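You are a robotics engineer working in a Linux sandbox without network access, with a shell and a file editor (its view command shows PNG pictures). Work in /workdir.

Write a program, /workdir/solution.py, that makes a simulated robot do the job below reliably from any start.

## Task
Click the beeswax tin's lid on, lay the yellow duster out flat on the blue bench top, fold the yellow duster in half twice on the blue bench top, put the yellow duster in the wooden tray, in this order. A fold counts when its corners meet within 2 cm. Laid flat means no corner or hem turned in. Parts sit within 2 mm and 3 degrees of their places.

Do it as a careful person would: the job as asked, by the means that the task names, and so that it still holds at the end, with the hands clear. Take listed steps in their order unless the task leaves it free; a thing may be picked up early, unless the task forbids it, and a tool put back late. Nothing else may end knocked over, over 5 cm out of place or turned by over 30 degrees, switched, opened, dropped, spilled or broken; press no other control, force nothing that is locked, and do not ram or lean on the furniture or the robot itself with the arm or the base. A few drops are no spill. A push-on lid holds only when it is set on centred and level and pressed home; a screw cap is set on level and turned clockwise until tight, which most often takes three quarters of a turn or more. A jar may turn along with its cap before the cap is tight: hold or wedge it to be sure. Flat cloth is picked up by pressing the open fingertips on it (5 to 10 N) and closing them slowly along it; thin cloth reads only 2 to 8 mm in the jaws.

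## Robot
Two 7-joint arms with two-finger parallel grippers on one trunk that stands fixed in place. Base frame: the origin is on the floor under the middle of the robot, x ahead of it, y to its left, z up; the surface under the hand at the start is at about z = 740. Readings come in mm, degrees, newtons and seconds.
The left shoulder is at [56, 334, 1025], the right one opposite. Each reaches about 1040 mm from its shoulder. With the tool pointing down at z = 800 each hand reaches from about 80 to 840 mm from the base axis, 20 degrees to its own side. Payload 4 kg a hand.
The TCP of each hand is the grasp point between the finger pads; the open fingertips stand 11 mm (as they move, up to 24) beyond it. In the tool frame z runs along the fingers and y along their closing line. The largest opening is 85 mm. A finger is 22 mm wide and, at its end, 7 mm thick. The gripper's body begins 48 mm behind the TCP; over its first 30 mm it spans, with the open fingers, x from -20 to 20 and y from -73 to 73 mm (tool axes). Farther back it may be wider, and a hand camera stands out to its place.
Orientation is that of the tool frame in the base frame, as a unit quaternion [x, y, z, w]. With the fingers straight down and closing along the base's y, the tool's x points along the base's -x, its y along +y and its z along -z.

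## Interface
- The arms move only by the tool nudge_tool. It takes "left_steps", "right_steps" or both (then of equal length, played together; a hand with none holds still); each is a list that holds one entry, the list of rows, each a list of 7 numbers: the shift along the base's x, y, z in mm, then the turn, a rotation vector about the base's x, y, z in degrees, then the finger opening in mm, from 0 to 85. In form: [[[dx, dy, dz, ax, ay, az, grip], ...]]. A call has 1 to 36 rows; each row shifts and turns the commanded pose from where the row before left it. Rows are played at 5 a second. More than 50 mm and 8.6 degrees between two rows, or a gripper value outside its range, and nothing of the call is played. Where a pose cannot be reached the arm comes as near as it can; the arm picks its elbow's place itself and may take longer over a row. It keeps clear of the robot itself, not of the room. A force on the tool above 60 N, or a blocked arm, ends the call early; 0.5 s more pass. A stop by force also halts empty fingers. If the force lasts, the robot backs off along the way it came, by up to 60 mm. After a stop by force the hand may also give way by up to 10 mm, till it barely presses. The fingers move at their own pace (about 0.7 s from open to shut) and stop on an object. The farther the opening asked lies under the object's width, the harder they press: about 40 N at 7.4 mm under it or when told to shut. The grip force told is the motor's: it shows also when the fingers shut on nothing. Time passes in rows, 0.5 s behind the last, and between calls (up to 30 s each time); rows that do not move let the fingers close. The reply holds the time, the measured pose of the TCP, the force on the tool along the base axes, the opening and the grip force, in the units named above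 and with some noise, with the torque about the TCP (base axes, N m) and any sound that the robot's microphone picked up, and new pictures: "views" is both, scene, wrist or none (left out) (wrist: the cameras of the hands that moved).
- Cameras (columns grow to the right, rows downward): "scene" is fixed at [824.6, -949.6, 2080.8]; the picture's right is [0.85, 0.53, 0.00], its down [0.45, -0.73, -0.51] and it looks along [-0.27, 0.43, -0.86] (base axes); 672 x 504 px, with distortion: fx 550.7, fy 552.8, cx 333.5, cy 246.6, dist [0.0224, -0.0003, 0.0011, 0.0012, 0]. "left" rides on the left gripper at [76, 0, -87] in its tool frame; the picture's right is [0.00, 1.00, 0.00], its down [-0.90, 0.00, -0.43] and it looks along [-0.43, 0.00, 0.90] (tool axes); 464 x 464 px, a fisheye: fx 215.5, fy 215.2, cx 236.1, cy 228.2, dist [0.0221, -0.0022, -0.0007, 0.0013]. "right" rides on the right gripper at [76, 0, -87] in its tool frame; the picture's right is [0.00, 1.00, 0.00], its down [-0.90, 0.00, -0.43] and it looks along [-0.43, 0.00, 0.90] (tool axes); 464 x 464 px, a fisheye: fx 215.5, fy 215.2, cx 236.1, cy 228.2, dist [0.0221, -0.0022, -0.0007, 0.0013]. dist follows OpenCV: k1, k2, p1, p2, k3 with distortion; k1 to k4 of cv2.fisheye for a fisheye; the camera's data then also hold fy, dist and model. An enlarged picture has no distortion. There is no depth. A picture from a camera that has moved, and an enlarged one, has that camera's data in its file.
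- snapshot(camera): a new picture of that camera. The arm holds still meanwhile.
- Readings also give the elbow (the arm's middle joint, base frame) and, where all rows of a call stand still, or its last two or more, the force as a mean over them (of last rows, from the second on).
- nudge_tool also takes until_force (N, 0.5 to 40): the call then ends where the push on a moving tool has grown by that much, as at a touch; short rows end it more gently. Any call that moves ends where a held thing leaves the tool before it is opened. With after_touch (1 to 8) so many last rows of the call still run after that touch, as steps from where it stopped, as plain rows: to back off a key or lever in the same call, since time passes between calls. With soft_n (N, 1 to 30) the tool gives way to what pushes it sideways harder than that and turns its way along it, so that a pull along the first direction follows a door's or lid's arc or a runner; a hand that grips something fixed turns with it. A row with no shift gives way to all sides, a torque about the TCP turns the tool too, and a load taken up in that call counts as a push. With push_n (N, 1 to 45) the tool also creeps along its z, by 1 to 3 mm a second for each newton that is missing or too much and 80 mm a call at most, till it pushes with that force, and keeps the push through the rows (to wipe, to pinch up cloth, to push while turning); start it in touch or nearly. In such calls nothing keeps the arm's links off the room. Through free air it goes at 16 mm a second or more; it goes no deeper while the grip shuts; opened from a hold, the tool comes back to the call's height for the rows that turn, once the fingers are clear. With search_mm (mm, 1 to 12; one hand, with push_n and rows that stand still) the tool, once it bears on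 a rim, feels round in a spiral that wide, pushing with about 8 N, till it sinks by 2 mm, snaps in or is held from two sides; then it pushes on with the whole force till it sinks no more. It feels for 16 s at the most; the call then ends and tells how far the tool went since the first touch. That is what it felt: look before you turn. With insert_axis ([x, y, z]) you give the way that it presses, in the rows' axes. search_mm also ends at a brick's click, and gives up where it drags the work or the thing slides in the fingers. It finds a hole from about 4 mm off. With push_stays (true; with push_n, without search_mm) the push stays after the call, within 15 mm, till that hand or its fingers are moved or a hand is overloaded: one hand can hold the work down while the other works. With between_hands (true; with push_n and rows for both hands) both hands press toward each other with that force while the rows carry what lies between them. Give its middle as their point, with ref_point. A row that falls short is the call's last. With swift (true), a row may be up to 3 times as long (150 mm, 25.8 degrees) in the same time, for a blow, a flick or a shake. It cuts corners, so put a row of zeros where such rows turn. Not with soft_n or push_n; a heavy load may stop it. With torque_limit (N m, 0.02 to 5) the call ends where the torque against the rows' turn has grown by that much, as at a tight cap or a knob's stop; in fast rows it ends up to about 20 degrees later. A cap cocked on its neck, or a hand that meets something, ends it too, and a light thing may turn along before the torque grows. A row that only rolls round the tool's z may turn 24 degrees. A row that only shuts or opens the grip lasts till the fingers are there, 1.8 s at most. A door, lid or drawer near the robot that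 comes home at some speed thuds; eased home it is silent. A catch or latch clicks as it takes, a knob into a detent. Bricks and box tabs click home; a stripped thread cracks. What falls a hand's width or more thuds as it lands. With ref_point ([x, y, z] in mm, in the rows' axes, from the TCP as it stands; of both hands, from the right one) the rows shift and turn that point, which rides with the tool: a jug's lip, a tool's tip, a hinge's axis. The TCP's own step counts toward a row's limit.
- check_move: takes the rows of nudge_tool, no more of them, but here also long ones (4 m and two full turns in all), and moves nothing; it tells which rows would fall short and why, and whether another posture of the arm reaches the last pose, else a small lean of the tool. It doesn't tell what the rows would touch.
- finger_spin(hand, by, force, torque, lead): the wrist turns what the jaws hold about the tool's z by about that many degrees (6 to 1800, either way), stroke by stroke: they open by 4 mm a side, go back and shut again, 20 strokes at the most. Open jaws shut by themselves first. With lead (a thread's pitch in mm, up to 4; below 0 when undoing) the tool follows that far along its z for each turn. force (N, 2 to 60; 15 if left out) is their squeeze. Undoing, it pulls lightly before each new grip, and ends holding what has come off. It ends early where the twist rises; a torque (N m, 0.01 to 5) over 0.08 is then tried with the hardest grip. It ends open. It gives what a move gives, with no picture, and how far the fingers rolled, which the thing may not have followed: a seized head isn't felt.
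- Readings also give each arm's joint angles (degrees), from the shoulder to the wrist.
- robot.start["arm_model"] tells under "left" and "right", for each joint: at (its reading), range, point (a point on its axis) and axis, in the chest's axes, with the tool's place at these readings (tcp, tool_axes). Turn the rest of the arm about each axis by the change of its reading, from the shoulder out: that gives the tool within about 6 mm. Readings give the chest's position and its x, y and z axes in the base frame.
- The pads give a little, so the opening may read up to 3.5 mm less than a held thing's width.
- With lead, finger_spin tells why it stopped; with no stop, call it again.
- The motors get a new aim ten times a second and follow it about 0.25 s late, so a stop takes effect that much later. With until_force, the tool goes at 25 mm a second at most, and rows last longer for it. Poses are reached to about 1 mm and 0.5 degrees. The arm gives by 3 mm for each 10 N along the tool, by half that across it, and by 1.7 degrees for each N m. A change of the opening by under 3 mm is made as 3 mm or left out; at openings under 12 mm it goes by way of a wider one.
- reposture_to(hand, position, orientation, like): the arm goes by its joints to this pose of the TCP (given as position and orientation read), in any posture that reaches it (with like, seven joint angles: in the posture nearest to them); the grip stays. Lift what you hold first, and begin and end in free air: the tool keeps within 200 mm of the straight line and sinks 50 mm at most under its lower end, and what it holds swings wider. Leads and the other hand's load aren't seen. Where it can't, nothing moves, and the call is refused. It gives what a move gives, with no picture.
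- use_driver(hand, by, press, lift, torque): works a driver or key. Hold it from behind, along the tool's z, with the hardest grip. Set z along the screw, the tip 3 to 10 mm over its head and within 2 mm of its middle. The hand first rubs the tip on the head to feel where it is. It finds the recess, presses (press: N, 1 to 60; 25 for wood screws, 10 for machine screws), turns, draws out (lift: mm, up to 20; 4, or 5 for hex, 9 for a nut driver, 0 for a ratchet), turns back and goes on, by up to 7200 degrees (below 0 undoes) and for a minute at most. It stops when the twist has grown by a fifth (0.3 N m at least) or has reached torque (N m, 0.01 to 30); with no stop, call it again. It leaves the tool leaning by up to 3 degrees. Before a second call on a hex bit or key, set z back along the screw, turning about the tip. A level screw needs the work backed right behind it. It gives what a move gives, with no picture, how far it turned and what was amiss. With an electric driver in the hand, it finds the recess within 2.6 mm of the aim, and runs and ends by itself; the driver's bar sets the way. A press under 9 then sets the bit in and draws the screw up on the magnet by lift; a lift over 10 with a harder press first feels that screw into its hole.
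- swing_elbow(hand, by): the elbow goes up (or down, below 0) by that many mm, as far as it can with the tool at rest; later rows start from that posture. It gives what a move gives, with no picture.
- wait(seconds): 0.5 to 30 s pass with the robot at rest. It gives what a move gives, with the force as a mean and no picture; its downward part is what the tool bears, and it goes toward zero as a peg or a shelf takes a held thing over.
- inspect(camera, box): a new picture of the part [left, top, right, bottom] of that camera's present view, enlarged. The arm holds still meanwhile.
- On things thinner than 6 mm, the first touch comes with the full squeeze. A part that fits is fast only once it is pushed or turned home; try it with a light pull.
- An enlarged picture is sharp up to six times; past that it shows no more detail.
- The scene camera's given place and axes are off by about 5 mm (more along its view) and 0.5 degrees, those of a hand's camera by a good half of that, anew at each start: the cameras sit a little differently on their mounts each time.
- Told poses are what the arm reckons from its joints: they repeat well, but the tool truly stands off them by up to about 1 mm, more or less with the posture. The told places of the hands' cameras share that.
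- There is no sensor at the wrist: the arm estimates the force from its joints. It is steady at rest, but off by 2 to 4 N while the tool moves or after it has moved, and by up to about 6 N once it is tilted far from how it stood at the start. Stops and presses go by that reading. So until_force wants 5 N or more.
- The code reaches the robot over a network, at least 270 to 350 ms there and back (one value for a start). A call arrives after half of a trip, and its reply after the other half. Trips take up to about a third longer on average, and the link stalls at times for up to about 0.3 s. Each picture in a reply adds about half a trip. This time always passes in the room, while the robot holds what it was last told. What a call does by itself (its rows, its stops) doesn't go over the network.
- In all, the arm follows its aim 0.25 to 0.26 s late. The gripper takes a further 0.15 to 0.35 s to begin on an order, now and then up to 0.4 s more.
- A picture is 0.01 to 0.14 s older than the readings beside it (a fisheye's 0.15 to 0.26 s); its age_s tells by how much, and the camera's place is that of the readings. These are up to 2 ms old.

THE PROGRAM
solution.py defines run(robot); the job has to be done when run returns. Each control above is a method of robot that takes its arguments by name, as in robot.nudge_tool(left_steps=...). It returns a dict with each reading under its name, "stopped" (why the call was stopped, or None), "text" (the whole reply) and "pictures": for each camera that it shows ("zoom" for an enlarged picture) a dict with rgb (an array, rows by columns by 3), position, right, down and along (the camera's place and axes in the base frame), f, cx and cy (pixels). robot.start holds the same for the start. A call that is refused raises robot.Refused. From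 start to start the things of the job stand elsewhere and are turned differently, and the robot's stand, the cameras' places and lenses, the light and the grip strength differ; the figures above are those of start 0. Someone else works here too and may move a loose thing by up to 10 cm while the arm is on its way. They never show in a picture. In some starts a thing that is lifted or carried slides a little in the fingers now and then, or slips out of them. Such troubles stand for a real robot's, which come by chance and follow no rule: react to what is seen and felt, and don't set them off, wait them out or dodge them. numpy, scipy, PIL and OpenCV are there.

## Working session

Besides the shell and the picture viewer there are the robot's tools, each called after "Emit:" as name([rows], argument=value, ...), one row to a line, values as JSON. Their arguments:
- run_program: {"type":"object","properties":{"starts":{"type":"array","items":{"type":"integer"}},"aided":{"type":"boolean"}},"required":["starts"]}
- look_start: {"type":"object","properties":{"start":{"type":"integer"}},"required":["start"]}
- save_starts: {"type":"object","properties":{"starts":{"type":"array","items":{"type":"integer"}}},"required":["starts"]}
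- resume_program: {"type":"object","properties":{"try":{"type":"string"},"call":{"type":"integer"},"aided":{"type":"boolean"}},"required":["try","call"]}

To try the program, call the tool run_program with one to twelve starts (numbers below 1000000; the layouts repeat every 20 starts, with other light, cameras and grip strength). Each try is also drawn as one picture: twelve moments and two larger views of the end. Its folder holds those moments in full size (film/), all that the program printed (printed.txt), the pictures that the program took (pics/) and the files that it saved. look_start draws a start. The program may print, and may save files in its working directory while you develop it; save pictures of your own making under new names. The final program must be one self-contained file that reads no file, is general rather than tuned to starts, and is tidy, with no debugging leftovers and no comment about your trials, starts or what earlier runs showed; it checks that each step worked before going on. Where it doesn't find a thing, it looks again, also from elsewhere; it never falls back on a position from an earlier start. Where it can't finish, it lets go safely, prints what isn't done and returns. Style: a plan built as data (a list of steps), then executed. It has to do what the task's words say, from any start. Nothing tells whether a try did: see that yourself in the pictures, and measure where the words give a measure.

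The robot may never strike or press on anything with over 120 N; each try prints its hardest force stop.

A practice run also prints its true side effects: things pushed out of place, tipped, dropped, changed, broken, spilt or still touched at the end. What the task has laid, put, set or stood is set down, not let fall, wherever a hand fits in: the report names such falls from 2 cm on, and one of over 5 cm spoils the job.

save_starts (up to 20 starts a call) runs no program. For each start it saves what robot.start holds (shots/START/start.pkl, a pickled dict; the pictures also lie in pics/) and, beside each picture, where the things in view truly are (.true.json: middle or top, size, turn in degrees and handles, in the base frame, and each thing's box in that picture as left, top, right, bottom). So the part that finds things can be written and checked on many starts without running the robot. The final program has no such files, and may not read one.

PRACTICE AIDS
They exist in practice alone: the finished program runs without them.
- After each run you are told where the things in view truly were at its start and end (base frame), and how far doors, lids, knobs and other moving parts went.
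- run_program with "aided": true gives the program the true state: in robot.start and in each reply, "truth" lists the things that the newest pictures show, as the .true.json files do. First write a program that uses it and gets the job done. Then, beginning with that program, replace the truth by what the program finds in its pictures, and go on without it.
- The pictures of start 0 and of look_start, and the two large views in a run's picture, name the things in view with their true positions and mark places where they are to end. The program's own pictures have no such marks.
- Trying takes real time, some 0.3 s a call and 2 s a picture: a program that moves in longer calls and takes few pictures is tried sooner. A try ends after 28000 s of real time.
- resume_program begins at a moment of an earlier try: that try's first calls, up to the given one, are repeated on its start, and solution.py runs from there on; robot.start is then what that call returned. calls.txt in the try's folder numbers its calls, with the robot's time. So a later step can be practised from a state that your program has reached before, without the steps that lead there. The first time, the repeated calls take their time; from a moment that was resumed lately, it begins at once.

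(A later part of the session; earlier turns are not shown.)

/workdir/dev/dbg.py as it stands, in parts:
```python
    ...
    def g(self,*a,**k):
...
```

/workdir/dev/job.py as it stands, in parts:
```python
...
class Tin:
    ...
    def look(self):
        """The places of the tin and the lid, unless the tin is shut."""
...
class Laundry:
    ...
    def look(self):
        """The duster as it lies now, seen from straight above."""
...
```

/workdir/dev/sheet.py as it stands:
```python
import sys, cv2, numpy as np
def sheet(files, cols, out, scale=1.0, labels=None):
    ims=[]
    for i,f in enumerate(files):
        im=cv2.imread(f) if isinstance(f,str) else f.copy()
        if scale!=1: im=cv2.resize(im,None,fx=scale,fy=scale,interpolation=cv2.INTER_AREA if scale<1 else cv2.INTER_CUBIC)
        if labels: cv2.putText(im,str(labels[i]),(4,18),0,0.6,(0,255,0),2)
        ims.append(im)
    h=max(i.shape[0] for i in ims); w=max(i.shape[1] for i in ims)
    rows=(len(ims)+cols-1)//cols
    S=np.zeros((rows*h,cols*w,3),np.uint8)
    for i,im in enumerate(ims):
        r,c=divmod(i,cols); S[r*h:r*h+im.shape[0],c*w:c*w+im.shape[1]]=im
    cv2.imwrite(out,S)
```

Emit:
run_program(starts=[0,1,2,3,4,5,6,7], aided=true)

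```text
start 0: the program ran to its end; ended at 1145 s after 585 calls; force stops 0; side effects: none; picture: runs/025_start0/film.png
truly, at the start (base frame, mm): beeswax tin middle [400.0, 65.0, 754.0], turned -149.0 degrees; beeswax lid middle [342.0, 334.0, 745.0], turned -174.0 degrees; yellow duster middle [342.0, -72.0, 762.0], its own corners [[388.0, -55.0, 741.0], [457.0, -100.0, 750.0], [348.0, -43.0, 794.0], [301.0, -14.0, 741.0]], 21% lying open; blue bench top top [528.0, -60.0, 740.0], turned -90.0 degrees; duster tray top [391.0, -471.0, 745.0], turned -87.0 degrees; pink t-shirt middle [698.0, 376.0, 776.0], its own corners (two of the hem, then the upper outer ends) [[628.0, 373.0, 746.0], [689.0, 374.0, 746.0], [728.0, 279.0, 745.0], [641.0, 456.0, 749.0]], the middle of its top edge [783.0, 377.0, 747.0], 19% lying open; wash basket middle [693.0, 370.0, 777.0], turned -90.0 degrees
truly, at the end (base frame, mm): beeswax tin middle [402.0, 65.0, 754.0], turned -149.0 degrees; beeswax lid middle [402.0, 65.0, 764.0], turned 18.0 degrees; yellow duster middle [424.0, -121.0, 747.0], its own corners [[328.0, -306.0, 741.0], [353.0, -45.0, 756.0], [623.0, 2.0, 741.0], [322.0, -51.0, 744.0]], 45% lying open; blue bench top top [528.0, -60.0, 740.0], turned -90.0 degrees; duster tray top [391.0, -471.0, 745.0], turned -87.0 degrees; wooden tray middle [391.0, -471.0, 755.0], turned -87.0 degrees; folded pink t-shirt middle [655.0, -484.0, 771.0], turned -89.0 degrees; folded pink t-shirt middle [665.0, -480.0, 750.0], turned -91.0 degrees; pink t-shirt middle [706.0, 401.0, 776.0], its own corners (two of the hem, then the upper outer ends) [[636.0, 404.0, 746.0], [697.0, 400.0, 745.0], [727.0, 302.0, 745.0], [657.0, 486.0, 749.0]],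 the middle of its top edge [791.0, 394.0, 747.0], 19% lying open; wash basket middle [700.0, 396.0, 777.0], turned -95.0 degrees
click the tin's lid on: the lid slid in the jaws
lay the duster out flat: an arm fell short of its goal
Not done: lay the duster out flat; fold the duster in half; fold the duster in half again; put the duster in the tray

start 1: the program ran to its end; ended at 1073 s after 551 calls; force stops 0; side effects: none; picture: runs/025_start1/film.png
truly, at the start (base frame, mm): beeswax tin middle [406.0, 381.0, 754.0], turned -22.0 degrees; beeswax lid middle [425.0, 507.0, 745.0], turned -43.0 degrees; yellow duster middle [431.0, -94.0, 761.0], its own corners [[470.0, -41.0, 741.0], [548.0, -124.0, 747.0], [393.0, -53.0, 784.0], [352.0, -20.0, 741.0]], 22% lying open; blue bench top top [628.0, -10.0, 740.0], turned -90.0 degrees; duster tray top [483.0, -326.0, 745.0], turned -95.0 degrees
truly, at the end (base frame, mm): beeswax tin middle [408.0, 382.0, 754.0], turned -22.0 degrees; beeswax lid middle [408.0, 382.0, 764.0], turned -68.0 degrees; yellow duster middle [584.0, 207.0, 752.0], its own corners [[483.0, 232.0, 741.0], [596.0, 221.0, 743.0], [626.0, 61.0, 744.0], [611.0, 267.0, 746.0]], 31% lying open; blue bench top top [628.0, -10.0, 740.0], turned -90.0 degrees; duster tray top [483.0, -328.0, 745.0], turned -95.0 degrees; wooden tray middle [483.0, -328.0, 755.0], turned -95.0 degrees
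lay the duster out flat: the pinch did not take the cloth
lay the duster out flat: the pinch did not take the cloth
lay the duster out flat: the pinch did not take the cloth
lay the duster out flat: the pinch did not take the cloth
lay the duster out flat: the pinch did not take the cloth
lay the duster out flat: the pinch did not take the cloth
Not done: lay the duster out flat; fold the duster in half; fold the duster in half again; put the duster in the tray

start 2: the program ran to its end; ended at 292 s after 182 calls; force stops 0; side effects: none; picture: runs/025_start2/film.png
truly, at the start (base frame, mm): beeswax tin middle [595.0, 121.0, 754.0], turned 83.0 degrees; beeswax lid middle [478.0, 414.0, 745.0], turned -96.0 degrees; yellow duster middle [505.0, -71.0, 763.0], its own corners [[553.0, -32.0, 741.0], [623.0, -86.0, 752.0], [476.0, -38.0, 794.0], [430.0, 15.0, 741.0]], 21% lying open; blue bench top top [678.0, -60.0, 740.0], turned -90.0 degrees; duster tray top [531.0, -470.0, 745.0], turned -96.0 degrees
truly, at the end (base frame, mm): beeswax tin middle [611.0, 116.0, 754.0], turned 84.0 degrees; beeswax lid middle [611.0, 116.0, 764.0], turned -123.0 degrees; yellow duster middle [505.0, -71.0, 763.0], its own corners [[553.0, -32.0, 741.0], [623.0, -86.0, 752.0], [476.0, -38.0, 794.0], [430.0, 15.0, 741.0]], 21% lying open; blue bench top top [678.0, -60.0, 740.0], turned -90.0 degrees; duster tray top [531.0, -470.0, 745.0], turned -96.0 degrees; wooden tray middle [531.0, -470.0, 755.0], turned -96.0 degrees
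click the tin's lid on: the lid slid in the jaws
click the tin's lid on: an arm fell short of its goal
click the tin's lid on: an arm fell short of its goal
click the tin's lid on: an arm fell short of its goal
click the tin's lid on: an arm fell short of its goal
click the tin's lid on: an arm fell short of its goal
click the tin's lid on: an arm fell short of its goal
click the tin's lid on: an arm fell short of its goal
Not done: click the tin's lid on; lay the duster out flat; fold the duster in half; fold the duster in half again; put the duster in the tray

start 3: the program ran to its end; ended at 462 s after 292 calls; force stops 0; side effects: none; picture: runs/025_start3/film.png
truly, at the start (base frame, mm): beeswax tin middle [380.0, 350.0, 754.0], turned -36.0 degrees; beeswax lid middle [357.0, 452.0, 745.0], turned -20.0 degrees; yellow duster middle [407.0, -17.0, 760.0], its own corners [[459.0, 17.0, 741.0], [531.0, -26.0, 748.0], [340.0, 8.0, 783.0], [308.0, 40.0, 741.0]], 22% lying open; blue bench top top [578.0, -10.0, 740.0], turned -90.0 degrees; duster tray top [427.0, -437.0, 745.0], turned -91.0 degrees
truly, at the end (base frame, mm): beeswax tin middle [380.0, 350.0, 754.0], turned -36.0 degrees; beeswax lid middle [380.0, 350.0, 764.0], turned -40.0 degrees; yellow duster middle [407.0, -17.0, 760.0], its own corners [[459.0, 17.0, 741.0], [531.0, -26.0, 748.0], [340.0, 8.0, 783.0], [308.0, 40.0, 741.0]], 22% lying open; blue bench top top [578.0, -10.0, 740.0], turned -90.0 degrees; duster tray top [427.0, -437.0, 745.0], turned -91.0 degrees; wooden tray middle [427.0, -437.0, 755.0], turned -91.0 degrees; folded pink t-shirt middle [705.0, -435.0, 771.0], turned -89.0 degrees; folded pink t-shirt middle [715.0, -431.0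, 750.0], turned -91.0 degrees; pink t-shirt middle [748.0, 425.0, 776.0], its own corners (two of the hem, then the upper outer ends) [[678.0, 423.0, 746.0], [739.0, 424.0, 746.0], [778.0, 329.0, 745.0], [691.0, 506.0, 749.0]], the middle of its top edge [833.0, 427.0, 747.0], 19% lying open
lay the duster out flat: something moved while the camera was being checked
lay the duster out flat: something moved while the camera was being checked
lay the duster out flat: something moved while the camera was being checked
lay the duster out flat: something moved while the camera was being checked
lay the duster out flat: something moved while the camera was being checked
lay the duster out flat: something moved while the camera was being checked
lay the duster out flat: something moved while the camera was being checked
lay the duster out flat: something moved while the camera was being checked
lay the duster out flat: something moved while the camera was being checked
lay the duster out flat: something moved while the camera was being checked
lay the duster out flat: something moved while the camera was being checked
lay the duster out flat: something moved while the camera was being checked
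lay the duster out flat: something moved while the camera was being checked
lay the duster out flat: something moved while the camera was being checked
lay the duster out flat: something moved while the camera was being checked
lay the duster out flat: something moved while the camera was being checked
lay the duster out flat: something moved while the camera was being checked
lay the duster out flat: something moved while the camera was being checked
lay the duster out flat: something moved while the camera was being checked
lay the duster out flat: something moved while the camera was being checked
lay the duster out flat: something moved while the camera was being checked
lay the duster out flat: something moved while the camera was being checked
lay the duster out flat: something moved while the camera was being checked
lay the duster out flat: something moved while the camera was being checked
lay the duster out flat: something moved while the camera was being checked
lay the duster out flat: something moved while the camera was being checked
lay the duster out flat: something moved while the camera was being checked
lay the duster out flat: something moved while the camera was being checked
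lay the duster out flat: something moved while the camera was being checked
lay the duster out flat: something moved while the camera was being checked
lay the duster out flat: something moved while the camera was being checked
Not done: lay the duster out flat; fold the duster in half; fold the duster in half again; put the duster in the tray

start 4: the program ran to its end; ended at 1299 s after 643 calls; force stops 0; side effects: none; picture: runs/025_start4/film.png
truly, at the start (base frame, mm): beeswax tin middle [323.0, 221.0, 754.0], turned -9.0 degrees; beeswax lid middle [322.0, 316.0, 745.0], turned -171.0 degrees; yellow duster middle [310.0, -59.0, 762.0], its own corners [[353.0, -1.0, 741.0], [420.0, -91.0, 743.0], [278.0, -15.0, 786.0], [219.0, 17.0, 756.0]], 21% lying open; blue bench top top [528.0, -60.0, 740.0], turned -90.0 degrees; duster tray top [388.0, -473.0, 745.0], turned -96.0 degrees; pink t-shirt middle [698.0, 375.0, 776.0], its own corners (two of the hem, then the upper outer ends) [[628.0, 373.0, 746.0], [689.0, 374.0, 746.0], [728.0, 279.0, 745.0], [641.0, 456.0, 749.0]], the middle of its top edge [783.0, 377.0, 747.0], 19% lying open; wash basket middle [693.0, 370.0, 777.0], turned -90.0 degrees
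truly, at the end (base frame, mm): beeswax tin middle [371.0, 147.0, 754.0], turned -14.0 degrees; beeswax lid middle [371.0, 147.0, 764.0], turned 129.0 degrees; yellow duster middle [604.0, -6.0, 751.0], its own corners [[448.0, 25.0, 741.0], [638.0, 212.0, 741.0], [606.0, 27.0, 747.0], [560.0, -177.0, 741.0]], 64% lying open; blue bench top top [528.0, -60.0, 740.0], turned -90.0 degrees; duster tray top [388.0, -473.0, 745.0], turned -96.0 degrees; wooden tray middle [388.0, -473.0, 755.0], turned -96.0 degrees; folded pink t-shirt middle [655.0, -485.0, 771.0], turned -89.0 degrees; folded pink t-shirt middle [665.0, -481.0, 750.0], turned -91.0 degrees; pink t-shirt middle [702.0, 391.0, 776.0], its own corners (two of the hem, then the upper outer ends) [[632.0, 390.0, 746.0], [693.0, 389.0, 745.0], [730.0, 293.0, 745.0], [647.0, 472.0, 749.0]], the middle of its top edge [787.0, 390.0, 747.0], 19% lying open; wash basket middle [697.0, 385.0, 777.0], turned -91.0 degrees
click the tin's lid on: the tin or its lid is not where it was seen
lay the duster out flat: an arm fell short of its goal
Not done: lay the duster out flat; fold the duster in half; fold the duster in half again; put the duster in the tray

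start 5: the program ran to its end; ended at 1230 s after 601 calls; force stops 0; side effects: none; picture: runs/025_start5/film.png
truly, at the start (base frame, mm): beeswax tin middle [448.0, 374.0, 754.0], turned 67.0 degrees; beeswax lid middle [430.0, 583.0, 745.0], turned 178.0 degrees; yellow duster middle [398.0, -13.0, 760.0], its own corners [[438.0, 36.0, 741.0], [511.0, -43.0, 741.0], [371.0, 24.0, 782.0], [320.0, 69.0, 710.0]], 22% lying open; blue bench top top [628.0, 40.0, 740.0], turned -90.0 degrees; duster tray top [489.0, -358.0, 745.0], turned -94.0 degrees; pink t-shirt middle [798.0, 476.0, 776.0], its own corners (two of the hem, then the upper outer ends) [[728.0, 473.0, 746.0], [789.0, 474.0, 746.0], [828.0, 379.0, 745.0], [741.0, 556.0, 749.0]], the middle of its top edge [883.0, 477.0, 747.0], 19% lying open; wash basket middle [793.0, 470.0, 777.0], turned -90.0 degrees
truly, at the end (base frame, mm): beeswax tin middle [448.0, 375.0, 754.0], turned 67.0 degrees; beeswax lid middle [448.0, 375.0, 764.0], turned 165.0 degrees; yellow duster middle [539.0, 138.0, 752.0], its own corners [[547.0, 311.0, 746.0], [574.0, 31.0, 741.0], [548.0, -13.0, 748.0], [533.0, 278.0, 741.0]], 35% lying open; blue bench top top [628.0, 40.0, 740.0], turned -90.0 degrees; duster tray top [488.0, -363.0, 745.0], turned -95.0 degrees; wooden tray middle [488.0, -363.0, 755.0], turned -95.0 degrees
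lay the duster out flat: something moved while the camera was being checked
lay the duster out flat: something moved while the camera was being checked
lay the duster out flat: something moved while the camera was being checked
lay the duster out flat: something moved while the camera was being checked
lay the duster out flat: an arm fell short of its goal
lay the duster out flat: an arm fell short of its goal
lay the duster out flat: an arm fell short of its goal
Not done: lay the duster out flat; fold the duster in half; fold the duster in half again; put the duster in the tray

start 6: the program ran to its end; ended at 1214 s after 613 calls; force stops 0; side effects: none; picture: runs/025_start6/film.png
truly, at the start (base frame, mm): beeswax tin middle [473.0, 363.0, 754.0], turned -121.0 degrees; beeswax lid middle [441.0, 494.0, 745.0], turned 70.0 degrees; yellow duster middle [495.0, -76.0, 761.0], its own corners [[550.0, -58.0, 741.0], [607.0, -109.0, 741.0], [477.0, -41.0, 789.0], [414.0, 11.0, 741.0]], 23% lying open; blue bench top top [678.0, -10.0, 740.0], turned -90.0 degrees; duster tray top [523.0, -404.0, 745.0], turned -95.0 degrees
truly, at the end (base frame, mm): beeswax tin middle [475.0, 366.0, 754.0], turned -121.0 degrees; beeswax lid middle [475.0, 366.0, 764.0], turned 53.0 degrees; yellow duster middle [550.0, -26.0, 743.0], its own corners [[730.0, 129.0, 741.0], [393.0, 136.0, 742.0], [398.0, -189.0, 741.0], [680.0, -197.0, 741.0]], 93% lying open; blue bench top top [678.0, -10.0, 740.0], turned -90.0 degrees; duster tray top [523.0, -404.0, 745.0], turned -95.0 degrees; wooden tray middle [523.0, -404.0, 755.0], turned -95.0 degrees
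Not done: lay the duster out flat; fold the duster in half; fold the duster in half again; put the duster in the tray

start 7: the program ran to its end; ended at 1337 s after 680 calls; force stops 0; side effects: none; picture: runs/025_start7/film.png
truly, at the start (base frame, mm): beeswax tin middle [493.0, 283.0, 754.0], turned -9.0 degrees; beeswax lid middle [410.0, 443.0, 745.0], turned 58.0 degrees; yellow duster middle [425.0, -65.0, 759.0], its own corners [[462.0, -10.0, 741.0], [544.0, -85.0, 741.0], [397.0, -27.0, 789.0], [397.0, 20.0, 741.0]], 22% lying open; blue bench top top [628.0, -10.0, 740.0], turned -90.0 degrees; duster tray top [491.0, -460.0, 745.0], turned -91.0 degrees; pink t-shirt middle [798.0, 425.0, 776.0], its own corners (two of the hem, then the upper outer ends) [[728.0, 423.0, 746.0], [789.0, 424.0, 746.0], [828.0, 329.0, 745.0], [741.0, 506.0, 749.0]], the middle of its top edge [883.0, 427.0, 747.0], 19% lying open; wash basket middle [793.0, 420.0, 777.0], turned -90.0 degrees
truly, at the end (base frame, mm): beeswax tin middle [495.0, 283.0, 754.0], turned -9.0 degrees; beeswax lid middle [495.0, 283.0, 764.0], turned 50.0 degrees; yellow duster middle [632.0, -65.0, 750.0], its own corners [[702.0, -158.0, 742.0], [601.0, -180.0, 758.0], [508.0, -118.0, 741.0], [698.0, 138.0, 748.0]], 41% lying open; blue bench top top [628.0, -10.0, 740.0], turned -90.0 degrees; duster tray top [491.0, -460.0, 745.0], turned -91.0 degrees; wooden tray middle [491.0, -460.0, 755.0], turned -91.0 degrees
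click the tin's lid on: the lid slid in the jaws
Not done: lay the duster out flat; fold the duster in half; fold the duster in half again; put the duster in the tray
```

```bash
cd /workdir/dev; python3 - <<'E'
import glob
from sheet import sheet
f=sorted(glob.glob('/workdir/runs/025_start6/x*look.png'))
sheet(f,8,'s.png',0.42,[a.split('/')[-1][1:4] for a in f]); print(len(f))
E
grep -E 'SEEN|CARRY|SWEEP|SETBACK' ../runs/025_start6/log.txt | cut -c1-170 | head -70
```

```text
33
   SEEN x001_look #56 area 0.24 hemmed 0.47 flaps [63, 16] flat 0 once 0 twice 0 [168.9 175.6 132.3 175.5] [ 440.6 -171.8  605.4 -111.3  553.6   10.5  379.8  -14.3]
   CARRY over False right bite [549.7 -92.9] az 158 yaw -112 lean [-0. -0.] -> [650. 180. 744.] yaw -0;
   SEEN x002_look #73 area 0.37 hemmed 0.59 flaps [67] flat 0 once 0 twice 0 [395.2  73.5 353.6  60.1] [ 675.  -160.   743.  -132.   691.   217.8  632.8  233. ]
   CARRY over False right bite [ 694.9 -114.9] az 88 yaw -2 lean [ 0. -0.] -> [590. 190. 744.] yaw -91;
   SEEN x003_look #92 area 0.44 hemmed 0.45 flaps [46] flat 0 once 0 twice 0 [314.6 175.9 389.9  36.4] [ 524.   -82.2  681.  -161.6  605.8  221.   570.4  229. ]
   CARRY over False right bite [ 658.9 -109.1] az 113 yaw 23 lean [0. 0.] -> [590. 230. 744.] yaw 180;
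   SEEN x004_look #109 area 0.55 hemmed 0.60 flaps [57, 54] flat 0 once 0 twice 0 [283.   50.5 418.8 244.8] [ 679.  -112.   728.7 -103.   587.   291.1  468.4   77. ]
   CARRY over False left bite [614.1 236.4] az -50 yaw 40 lean [0. 0.] -> [470.  126.1 744. ] yaw 64; right bite [526.8  40.8] az -20 yaw 70 lean [0. 0.] -> [470.  -66.1 
   SEEN x005_look #126 area 0.64 hemmed 0.51 flaps [112] flat 0 once 0 twice 0 [271.6 293.8 170.4 318.7] [ 441.  -107.6  734.8 -106.5  715.8   62.8  413.2  162.6]
   CARRY over False right bite [689.9 -71.4] az 142 yaw 52 lean [0. 0.] -> [590. 230. 744.] yaw 180;
   SEEN x006_look #143 area 0.43 hemmed 0.74 flaps [43] flat 0 once 0 twice 0 [389.8  59.6 397.4  51.6] [ 474.4  -87.   517.  -128.7  620.7  255.   581.   287.9]
   CARRY over False right bite [518.  -73.8] az 85 yaw -5 lean [ 0. -0.] -> [ 760. -190.  744.] yaw 15;
   SEEN x007_look #159 area 0.52 hemmed 0.62 flaps [23] flat 0 once 0 twice 0 [329.5 104.  297.1 199.5] [ 766.4 -247.2  826.2 -162.1  771.4  129.9  596.    34.8]
   CARRY over False left bite [661.5   9. ] az -18 yaw 72 lean [0. 0.] -> [460.   74.2 744. ] yaw 47; right bite [ 748.6 -182.7] az 106 yaw 16 lean [1.9 0.6] -> [ 460.  -
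   SEEN x008_look #175 area 0.73 hemmed 0.85 flaps [] flat 0 once 0 twice 0 [294.3 324.  245.9 206.4] [ 443.  -193.4  740.7  -65.6  604.   138.8  401.6   98. ]
   CARRY over False left bite [696.7 -20.1] az 122 yaw -148 lean [16.9 10.7] -> [700.  108.6 744. ] yaw -81; right bite [ 440.1 -130.1] az 104 yaw 14 lean [0. 0.] -> [ 70
   SEEN x009_look #192 area 0.95 hemmed 0.99 flaps [] flat 0 once 0 twice 0 [319.7 326.1 304.4 308.1] [ 443.2 -197.8  767.9 -168.6  772.8  135.8  465.1  121.2]
   CARRY over False left bite [495.8  69.1] az -95 yaw -5 lean [ 0. -0.] -> [700. 105. 744.] yaw -95; right bite [767.8  72.6] az -83 yaw 7 lean [23.8  3.1] -> [ 700. -14
   SEEN x010_look #211 area 0.93 hemmed 0.84 flaps [] flat 0 once 0 twice 0 [334.3 327.  296.  292. ] [ 448.2 -154.2  775.  -144.   750.6  151.   460.1  179.9]
   CARRY over True left bite [520.  159.3] az -7 yaw -97 lean [-0. -0.] -> [700.  123.1 744. ] yaw -85; right bite [ 508.4 -134.6] az 6 yaw 96 lean [-0.  0.] -> [ 700.  -
   SEEN x011_look #226 area 0.94 hemmed 0.75 flaps [34] flat 0 once 0 twice 0 [330.5 305.2 330.9 300.2] [ 434.2 -193.8  739.4 -190.9  741.8  139.9  441.6  136.6]
   CARRY over False left bite [500.3 112.9] az -10 yaw -100 lean [-0. -0.] -> [460.  115.7 744. ] yaw -99; right bite [ 496.1 -180.4] az 0 yaw 90 lean [-0.  0.] -> [ 460.
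   SEEN x012_look #245 area 0.99 hemmed 1.00 flaps [] flat 0 once 0 twice 0 [315.6 334.4 334.4 309.7] [ 396.1 -178.8  729.9 -160.8  709.8  172.9  402.2  136.8]
   CARRY over True left bite [ 440.6 -127.9] az 49 yaw -41 lean [ 0. -0.] -> [700.   94.1 744. ] yaw -47; right bite [ 676.6 -119.2] az 141 yaw 51 lean [0. 0.] -> [ 700. 
   SEEN x013_look #262 area 0.93 hemmed 0.78 flaps [39, 37] flat 0 once 0 twice 0 [331.3 271.5 339.1 300.9] [ 446.1 -239.8  716.9 -221.8  725.9  117.2  426.2   91. ]
   CARRY over False left bite [487.5  82.2] az 7 yaw -83 lean [ 0. -0.] -> [460.  118.6 744. ] yaw -86; right bite [ 503.9 -216.6] az 8 yaw 98 lean [-0.  0.] -> [ 460.  -
   SEEN x014_look #285 area 1.02 hemmed 1.00 flaps [] flat 0 once 0 twice 0 [315.1 335.1 329.8 337. ] [ 397.6 -186.6  732.4 -172.8  714.9  156.6  379.2  127.9]
   CARRY over True left bite [701.9  94.6] az -90 yaw -0 lean [ 0. -0.] -> [700.  125.4 744. ] yaw 95; right bite [404.3  69.7] az -85 yaw 5 lean [0. 0.] -> [ 700.  -165.
   SEEN x015_look #301 area 0.94 hemmed 0.75 flaps [33] flat 0 once 0 twice 0 [338.7 300.4 334.5 297.5] [ 422.6 -174.8  722.6 -189.6  737.5  144.6  440.6  163.4]
   CARRY over False left bite [501.2 145.1] az -5 yaw -95 lean [-0. -0.] -> [460.  122.7 744. ] yaw -92; right bite [ 484.6 -161.8] az 0 yaw 90 lean [0. 0.] -> [ 460.  -1
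   SEEN x016_look #320 area 1.03 hemmed 1.00 flaps [] flat 1 once 0 twice 0 [322.9 336.5 341.2 335.1] [ 395.1 -181.9  731.4 -190.4  730.   150.8  395.1  140.9]
   CARRY over True left bite [559.6 123.9] az 0 yaw -90 lean [ 0. -0.] -> [580.  112.6 748. ] yaw -90; right bite [ 560.2 -164.2] az 0 yaw 90 lean [-0.  0.] -> [ 580.  -1
   SEEN x017_look #336 area 0.54 hemmed 0.68 flaps [24, 22] flat 0 once 0 twice 0 [337.3 159.  343.4 146.2] [ 444.6 -172.8  600.9 -201.4  626.8  141.   482.2  162.4]
   CARRY over False right bite [ 577.9 -149.3] az 114 yaw 24 lean [0. 0.] -> [590. 190. 744.] yaw 179;
   SEEN x018_look #352 area 0.51 hemmed 0.86 flaps [] flat 0 once 0 twice 0 [330.5 149.5 332.3 133.2] [483.  -84.  631.9 -97.6 708.  226.  575.  233.5]
   CARRY over False left bite [644.9 219.4] az 174 yaw -96 lean [-0. -0.] -> [700.  113.4 744. ] yaw -83; right bite [580.5 -62.1] az 161 yaw 71 lean [0. 0.] -> [ 700.  -
   SEEN x019_look #369 area 0.74 hemmed 0.71 flaps [] flat 0 once 0 twice 0 [310.8 161.8 315.6 332.4] [ 590.  -242.4  736.6 -174.   768.   140.   452.2   36.2]
   CARRY over False left bite [761.2  76.2] az -87 yaw 3 lean [8.  0.4] -> [460.  113.3 744. ] yaw 74; right bite [487.7 -16.3] az -68 yaw 22 lean [0. 0.] -> [ 460.  -153
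   SEEN x020_look #386 area 0.95 hemmed 0.97 flaps [] flat 0 once 0 twice 0 [310.8 303.5 337.6 312.3] [ 418.2 -170.8  721.6 -176.4  704.8  160.8  393.2  139. ]
   CARRY over False left bite [646.3 136.5] az -169 yaw -79 lean [ 0. -0.] -> [700.  117.6 744. ] yaw -82; right bite [ 660.9 -160.4] az -180 yaw 90 lean [-0.  0.] -> [ 7
   SEEN x021_look #405 area 1.01 hemmed 1.00 flaps [] flat 0 once 0 twice 0 [336.8 332.8 310.5 336.8] [ 437.  -174.9  769.8 -177.4  779.6  132.9  444.1  161.8]
   CARRY over True left bite [503.  138.5] az -10 yaw -100 lean [-0. -0.] -> [700.  125.6 744. ] yaw -81; right bite [ 496.7 -160.6] az -2 yaw 88 lean [0. 0.] -> [ 700.  
   SEEN x022_look #420 area 0.94 hemmed 0.75 flaps [34] flat 0 once 0 twice 0 [334.8 304.  332.9 305.4] [ 436.  -193.9  740.  -186.9  738.6  145.9  433.2  140.8]
   CARRY over False left bite [495.2 127.8] az 0 yaw -90 lean [ 0. -0.] -> [460.  122.1 744. ] yaw -90; right bite [ 497.4 -178.4] az 2 yaw 92 lean [-0.  0.] -> [ 460.  -
   SEEN x023_look #441 area 0.94 hemmed 0.81 flaps [] flat 0 once 0 twice 0 [314.2 281.6 336.3 337.6] [ 412.2 -181.6  692.8 -205.6  722.8  129.4  385.2  131.4]
   CARRY over True left bite [701.7  69.7] az -98 yaw -8 lean [ 0. -0.] -> [700.  122.8 744. ] yaw 97; right bite [408.1  72.4] az -81 yaw 9 lean [0. 0.] -> [ 700.  -162.
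   SEEN x024_look #457 area 0.90 hemmed 0.75 flaps [53] flat 0 once 0 twice 0 [336.1 280.1 335.5 301. ] [ 479.1 -227.8  755.8 -184.6  736.8  150.4  439.1  105.9]
   CARRY over False left bite [502.   98.5] az 5 yaw -85 lean [ 0. -0.] -> [460.  123.2 744. ] yaw -92; right bite [ 538.2 -207.8] az 5 yaw 95 lean [-0.  0.] -> [ 460.  -
   SEEN x025_look #476 area 1.04 hemmed 1.00 flaps [] flat 1 once 0 twice 0 [332.8 329.8 337.9 338. ] [ 392.2 -185.8  721.8 -174.4  716.8  163.4  379.2  146.8]
   CARRY over True left bite [545.6 133. ] az 2 yaw -88 lean [ 0. -0.] -> [580.  114.2 748. ] yaw -90; right bite [ 553.4 -158.2] az 2 yaw 92 lean [-0.  0.] -> [ 580.  -1
   SEEN x026_look #493 area 0.54 hemmed 0.69 flaps [32, 11] flat 0 once 0 twice 0 [332.7 182.7 339.9 162.9] [ 438.2 -198.8  620.8 -204.8  608.   134.8  445.1  133.8]
   CARRY over False right bite [ 580. -165.] az 136 yaw 46 lean [0. 0.] -> [590. 190. 744.] yaw 179;
   SEEN x027_look #510 area 0.38 hemmed 0.58 flaps [45, 30] flat 0 once 0 twice 0 [354.   66.4 302.4 136.8] [ 498.1  -92.9  563.8 -102.3  697.4  169.   587.   249.8]
   CARRY over False left bite [640.9 161.4] az -172 yaw 98 lean [-0.  0.] -> [ 650. -180.  744.] yaw 0;
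   SEEN x028_look #526 area 0.41 hemmed 0.53 flaps [65, 62, 15, 14] flat 0 once 0 twice 0 [300.5  52.7 297.2 204.3] [ 613.2 -206.   657.4 -234.6  749.4   47.9  549.1   87
   CARRY over False left bite [604.2  13.4] az 19 yaw -71 lean [ 0. -0.] -> [460.   67.2 744. ] yaw -90; right bite [ 670.5 -171.5] az 44 yaw -46 lean [ 0. -0.] -> [ 460.
   SEEN x029_look #541 area 0.70 hemmed 0.66 flaps [76, 38] flat 0 once 0 twice 0 [262.  303.7 223.  326.8] [ 390.2 -148.9  688.6  -92.5  718.8  128.5  392.4  113. ]
   CARRY over False left bite [699.   68.3] az -96 yaw -6 lean [ 0. -0.] -> [460.  101.6 744. ] yaw 85; right bite [433.9  73.8] az -81 yaw 9 lean [0. 0.] -> [ 460.  -141
   SEEN x030_look #559 area 0.96 hemmed 0.93 flaps [] flat 0 once 0 twice 0 [302.  310.1 329.  333.2] [ 391.1 -187.2  697.8 -232.9  726.6   94.8  394.1  114.8]
   CARRY over False left bite [663.8  86.7] az 172 yaw -98 lean [-0. -0.] -> [700. 116. 744.] yaw -93; right bite [ 640.3 -206.3] az 167 yaw 77 lean [0. 0.] -> [ 700. -15
   SEEN x031_look #578 area 1.01 hemmed 1.00 flaps [] flat 0 once 0 twice 0 [335.7 329.8 311.7 333.8] [ 429.  -178.8  758.8 -180.8  768.8  130.8  436.1  156.8]
   CARRY over True left bite [494.4 135.9] az -5 yaw -95 lean [-0. -0.] -> [700.  125.7 744. ] yaw -86; right bite [ 488.6 -163.4] az -0 yaw 90 lean [0. 0.] -> [ 700.  -1
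   SEEN x032_look #593 area 0.94 hemmed 0.75 flaps [34] flat 0 once 0 twice 0 [335.2 304.3 334.9 305.6] [ 437.5 -190.4  741.8 -190.4  740.8  144.4  435.2  144.8]
   CARRY over False left bite [496.6 129.1] az -2 yaw -92 lean [-0. -0.] -> [460.  120.2 744. ] yaw -93; right bite [ 498.5 -173.2] az 4 yaw 94 lean [-0.  0.] -> [ 460.  
   SEEN x033_look #612 area 0.97 hemmed 0.98 flaps [] flat 0 once 0 twice 0 [326.5 295.1 326.2 341.3] [ 395.5 -190.6  690.6 -195.8  729.9  127.9  388.7  135.8]
```

View /workdir/dev/s.png

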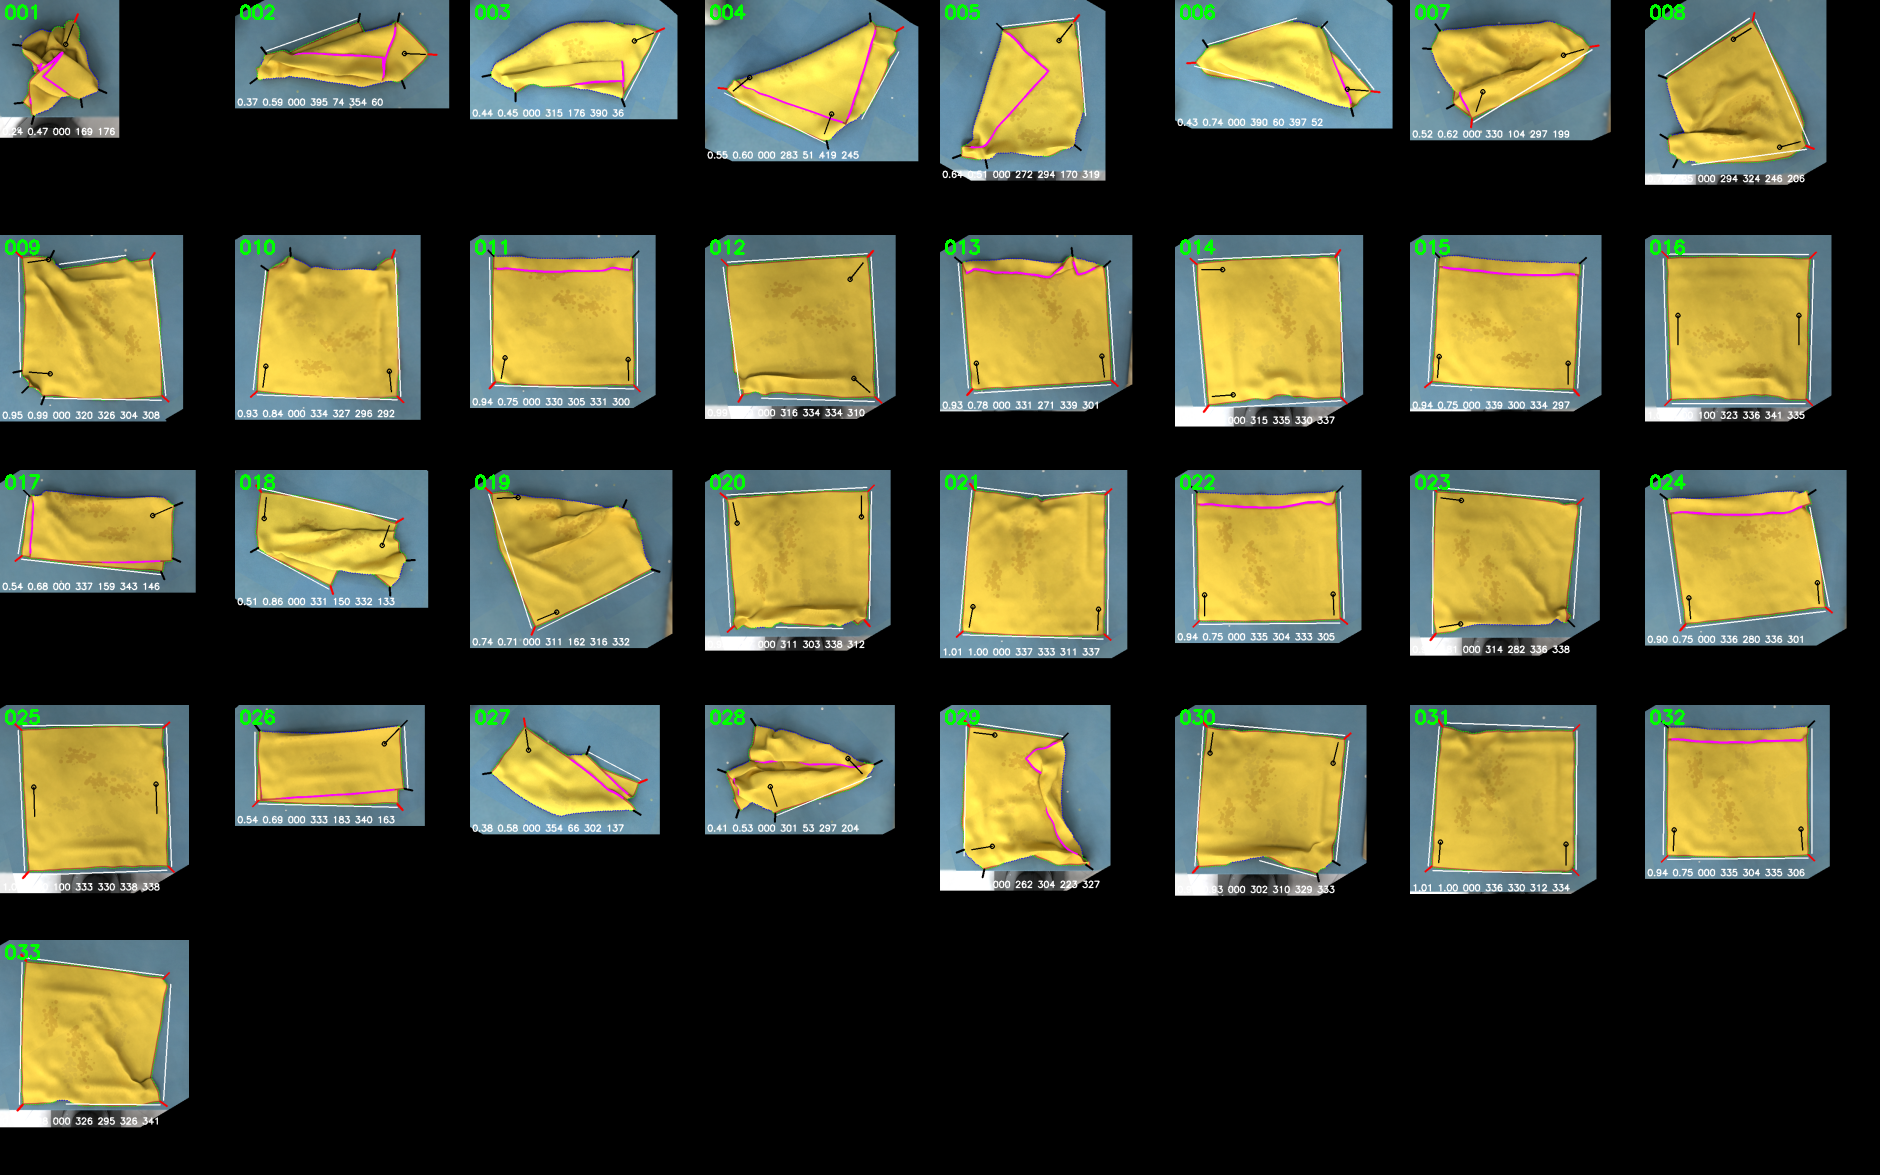

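```bash
cd /workdir/dev; cat > sh.py <<'E'
import glob,sys
from sheet import sheet
f=[]
for r in sys.argv[3:]:
    r,*rg=r.split(':'); g=sorted(glob.glob(f'/workdir/runs/{r}/x*look.png'))
    f+=g[int(rg[0])-1:int(rg[1])] if rg else g
sheet(f,int(sys.argv[1]),'/workdir/dev/s.png',float(sys.argv[2]),[a.split('/')[-2].split('start')[-1]+':'+a.split('/')[-1][1:4] for a in f]); print(len(f))
E
python3 sh.py 8 0.42 025_start7; grep -E 'SWEEP|SETBACK' ../runs/025_start7/log.txt | cut -c1-170 | head -70
```

```text
36
   SETBACK <run_path>.Setback: the lid slid in the jaws
```

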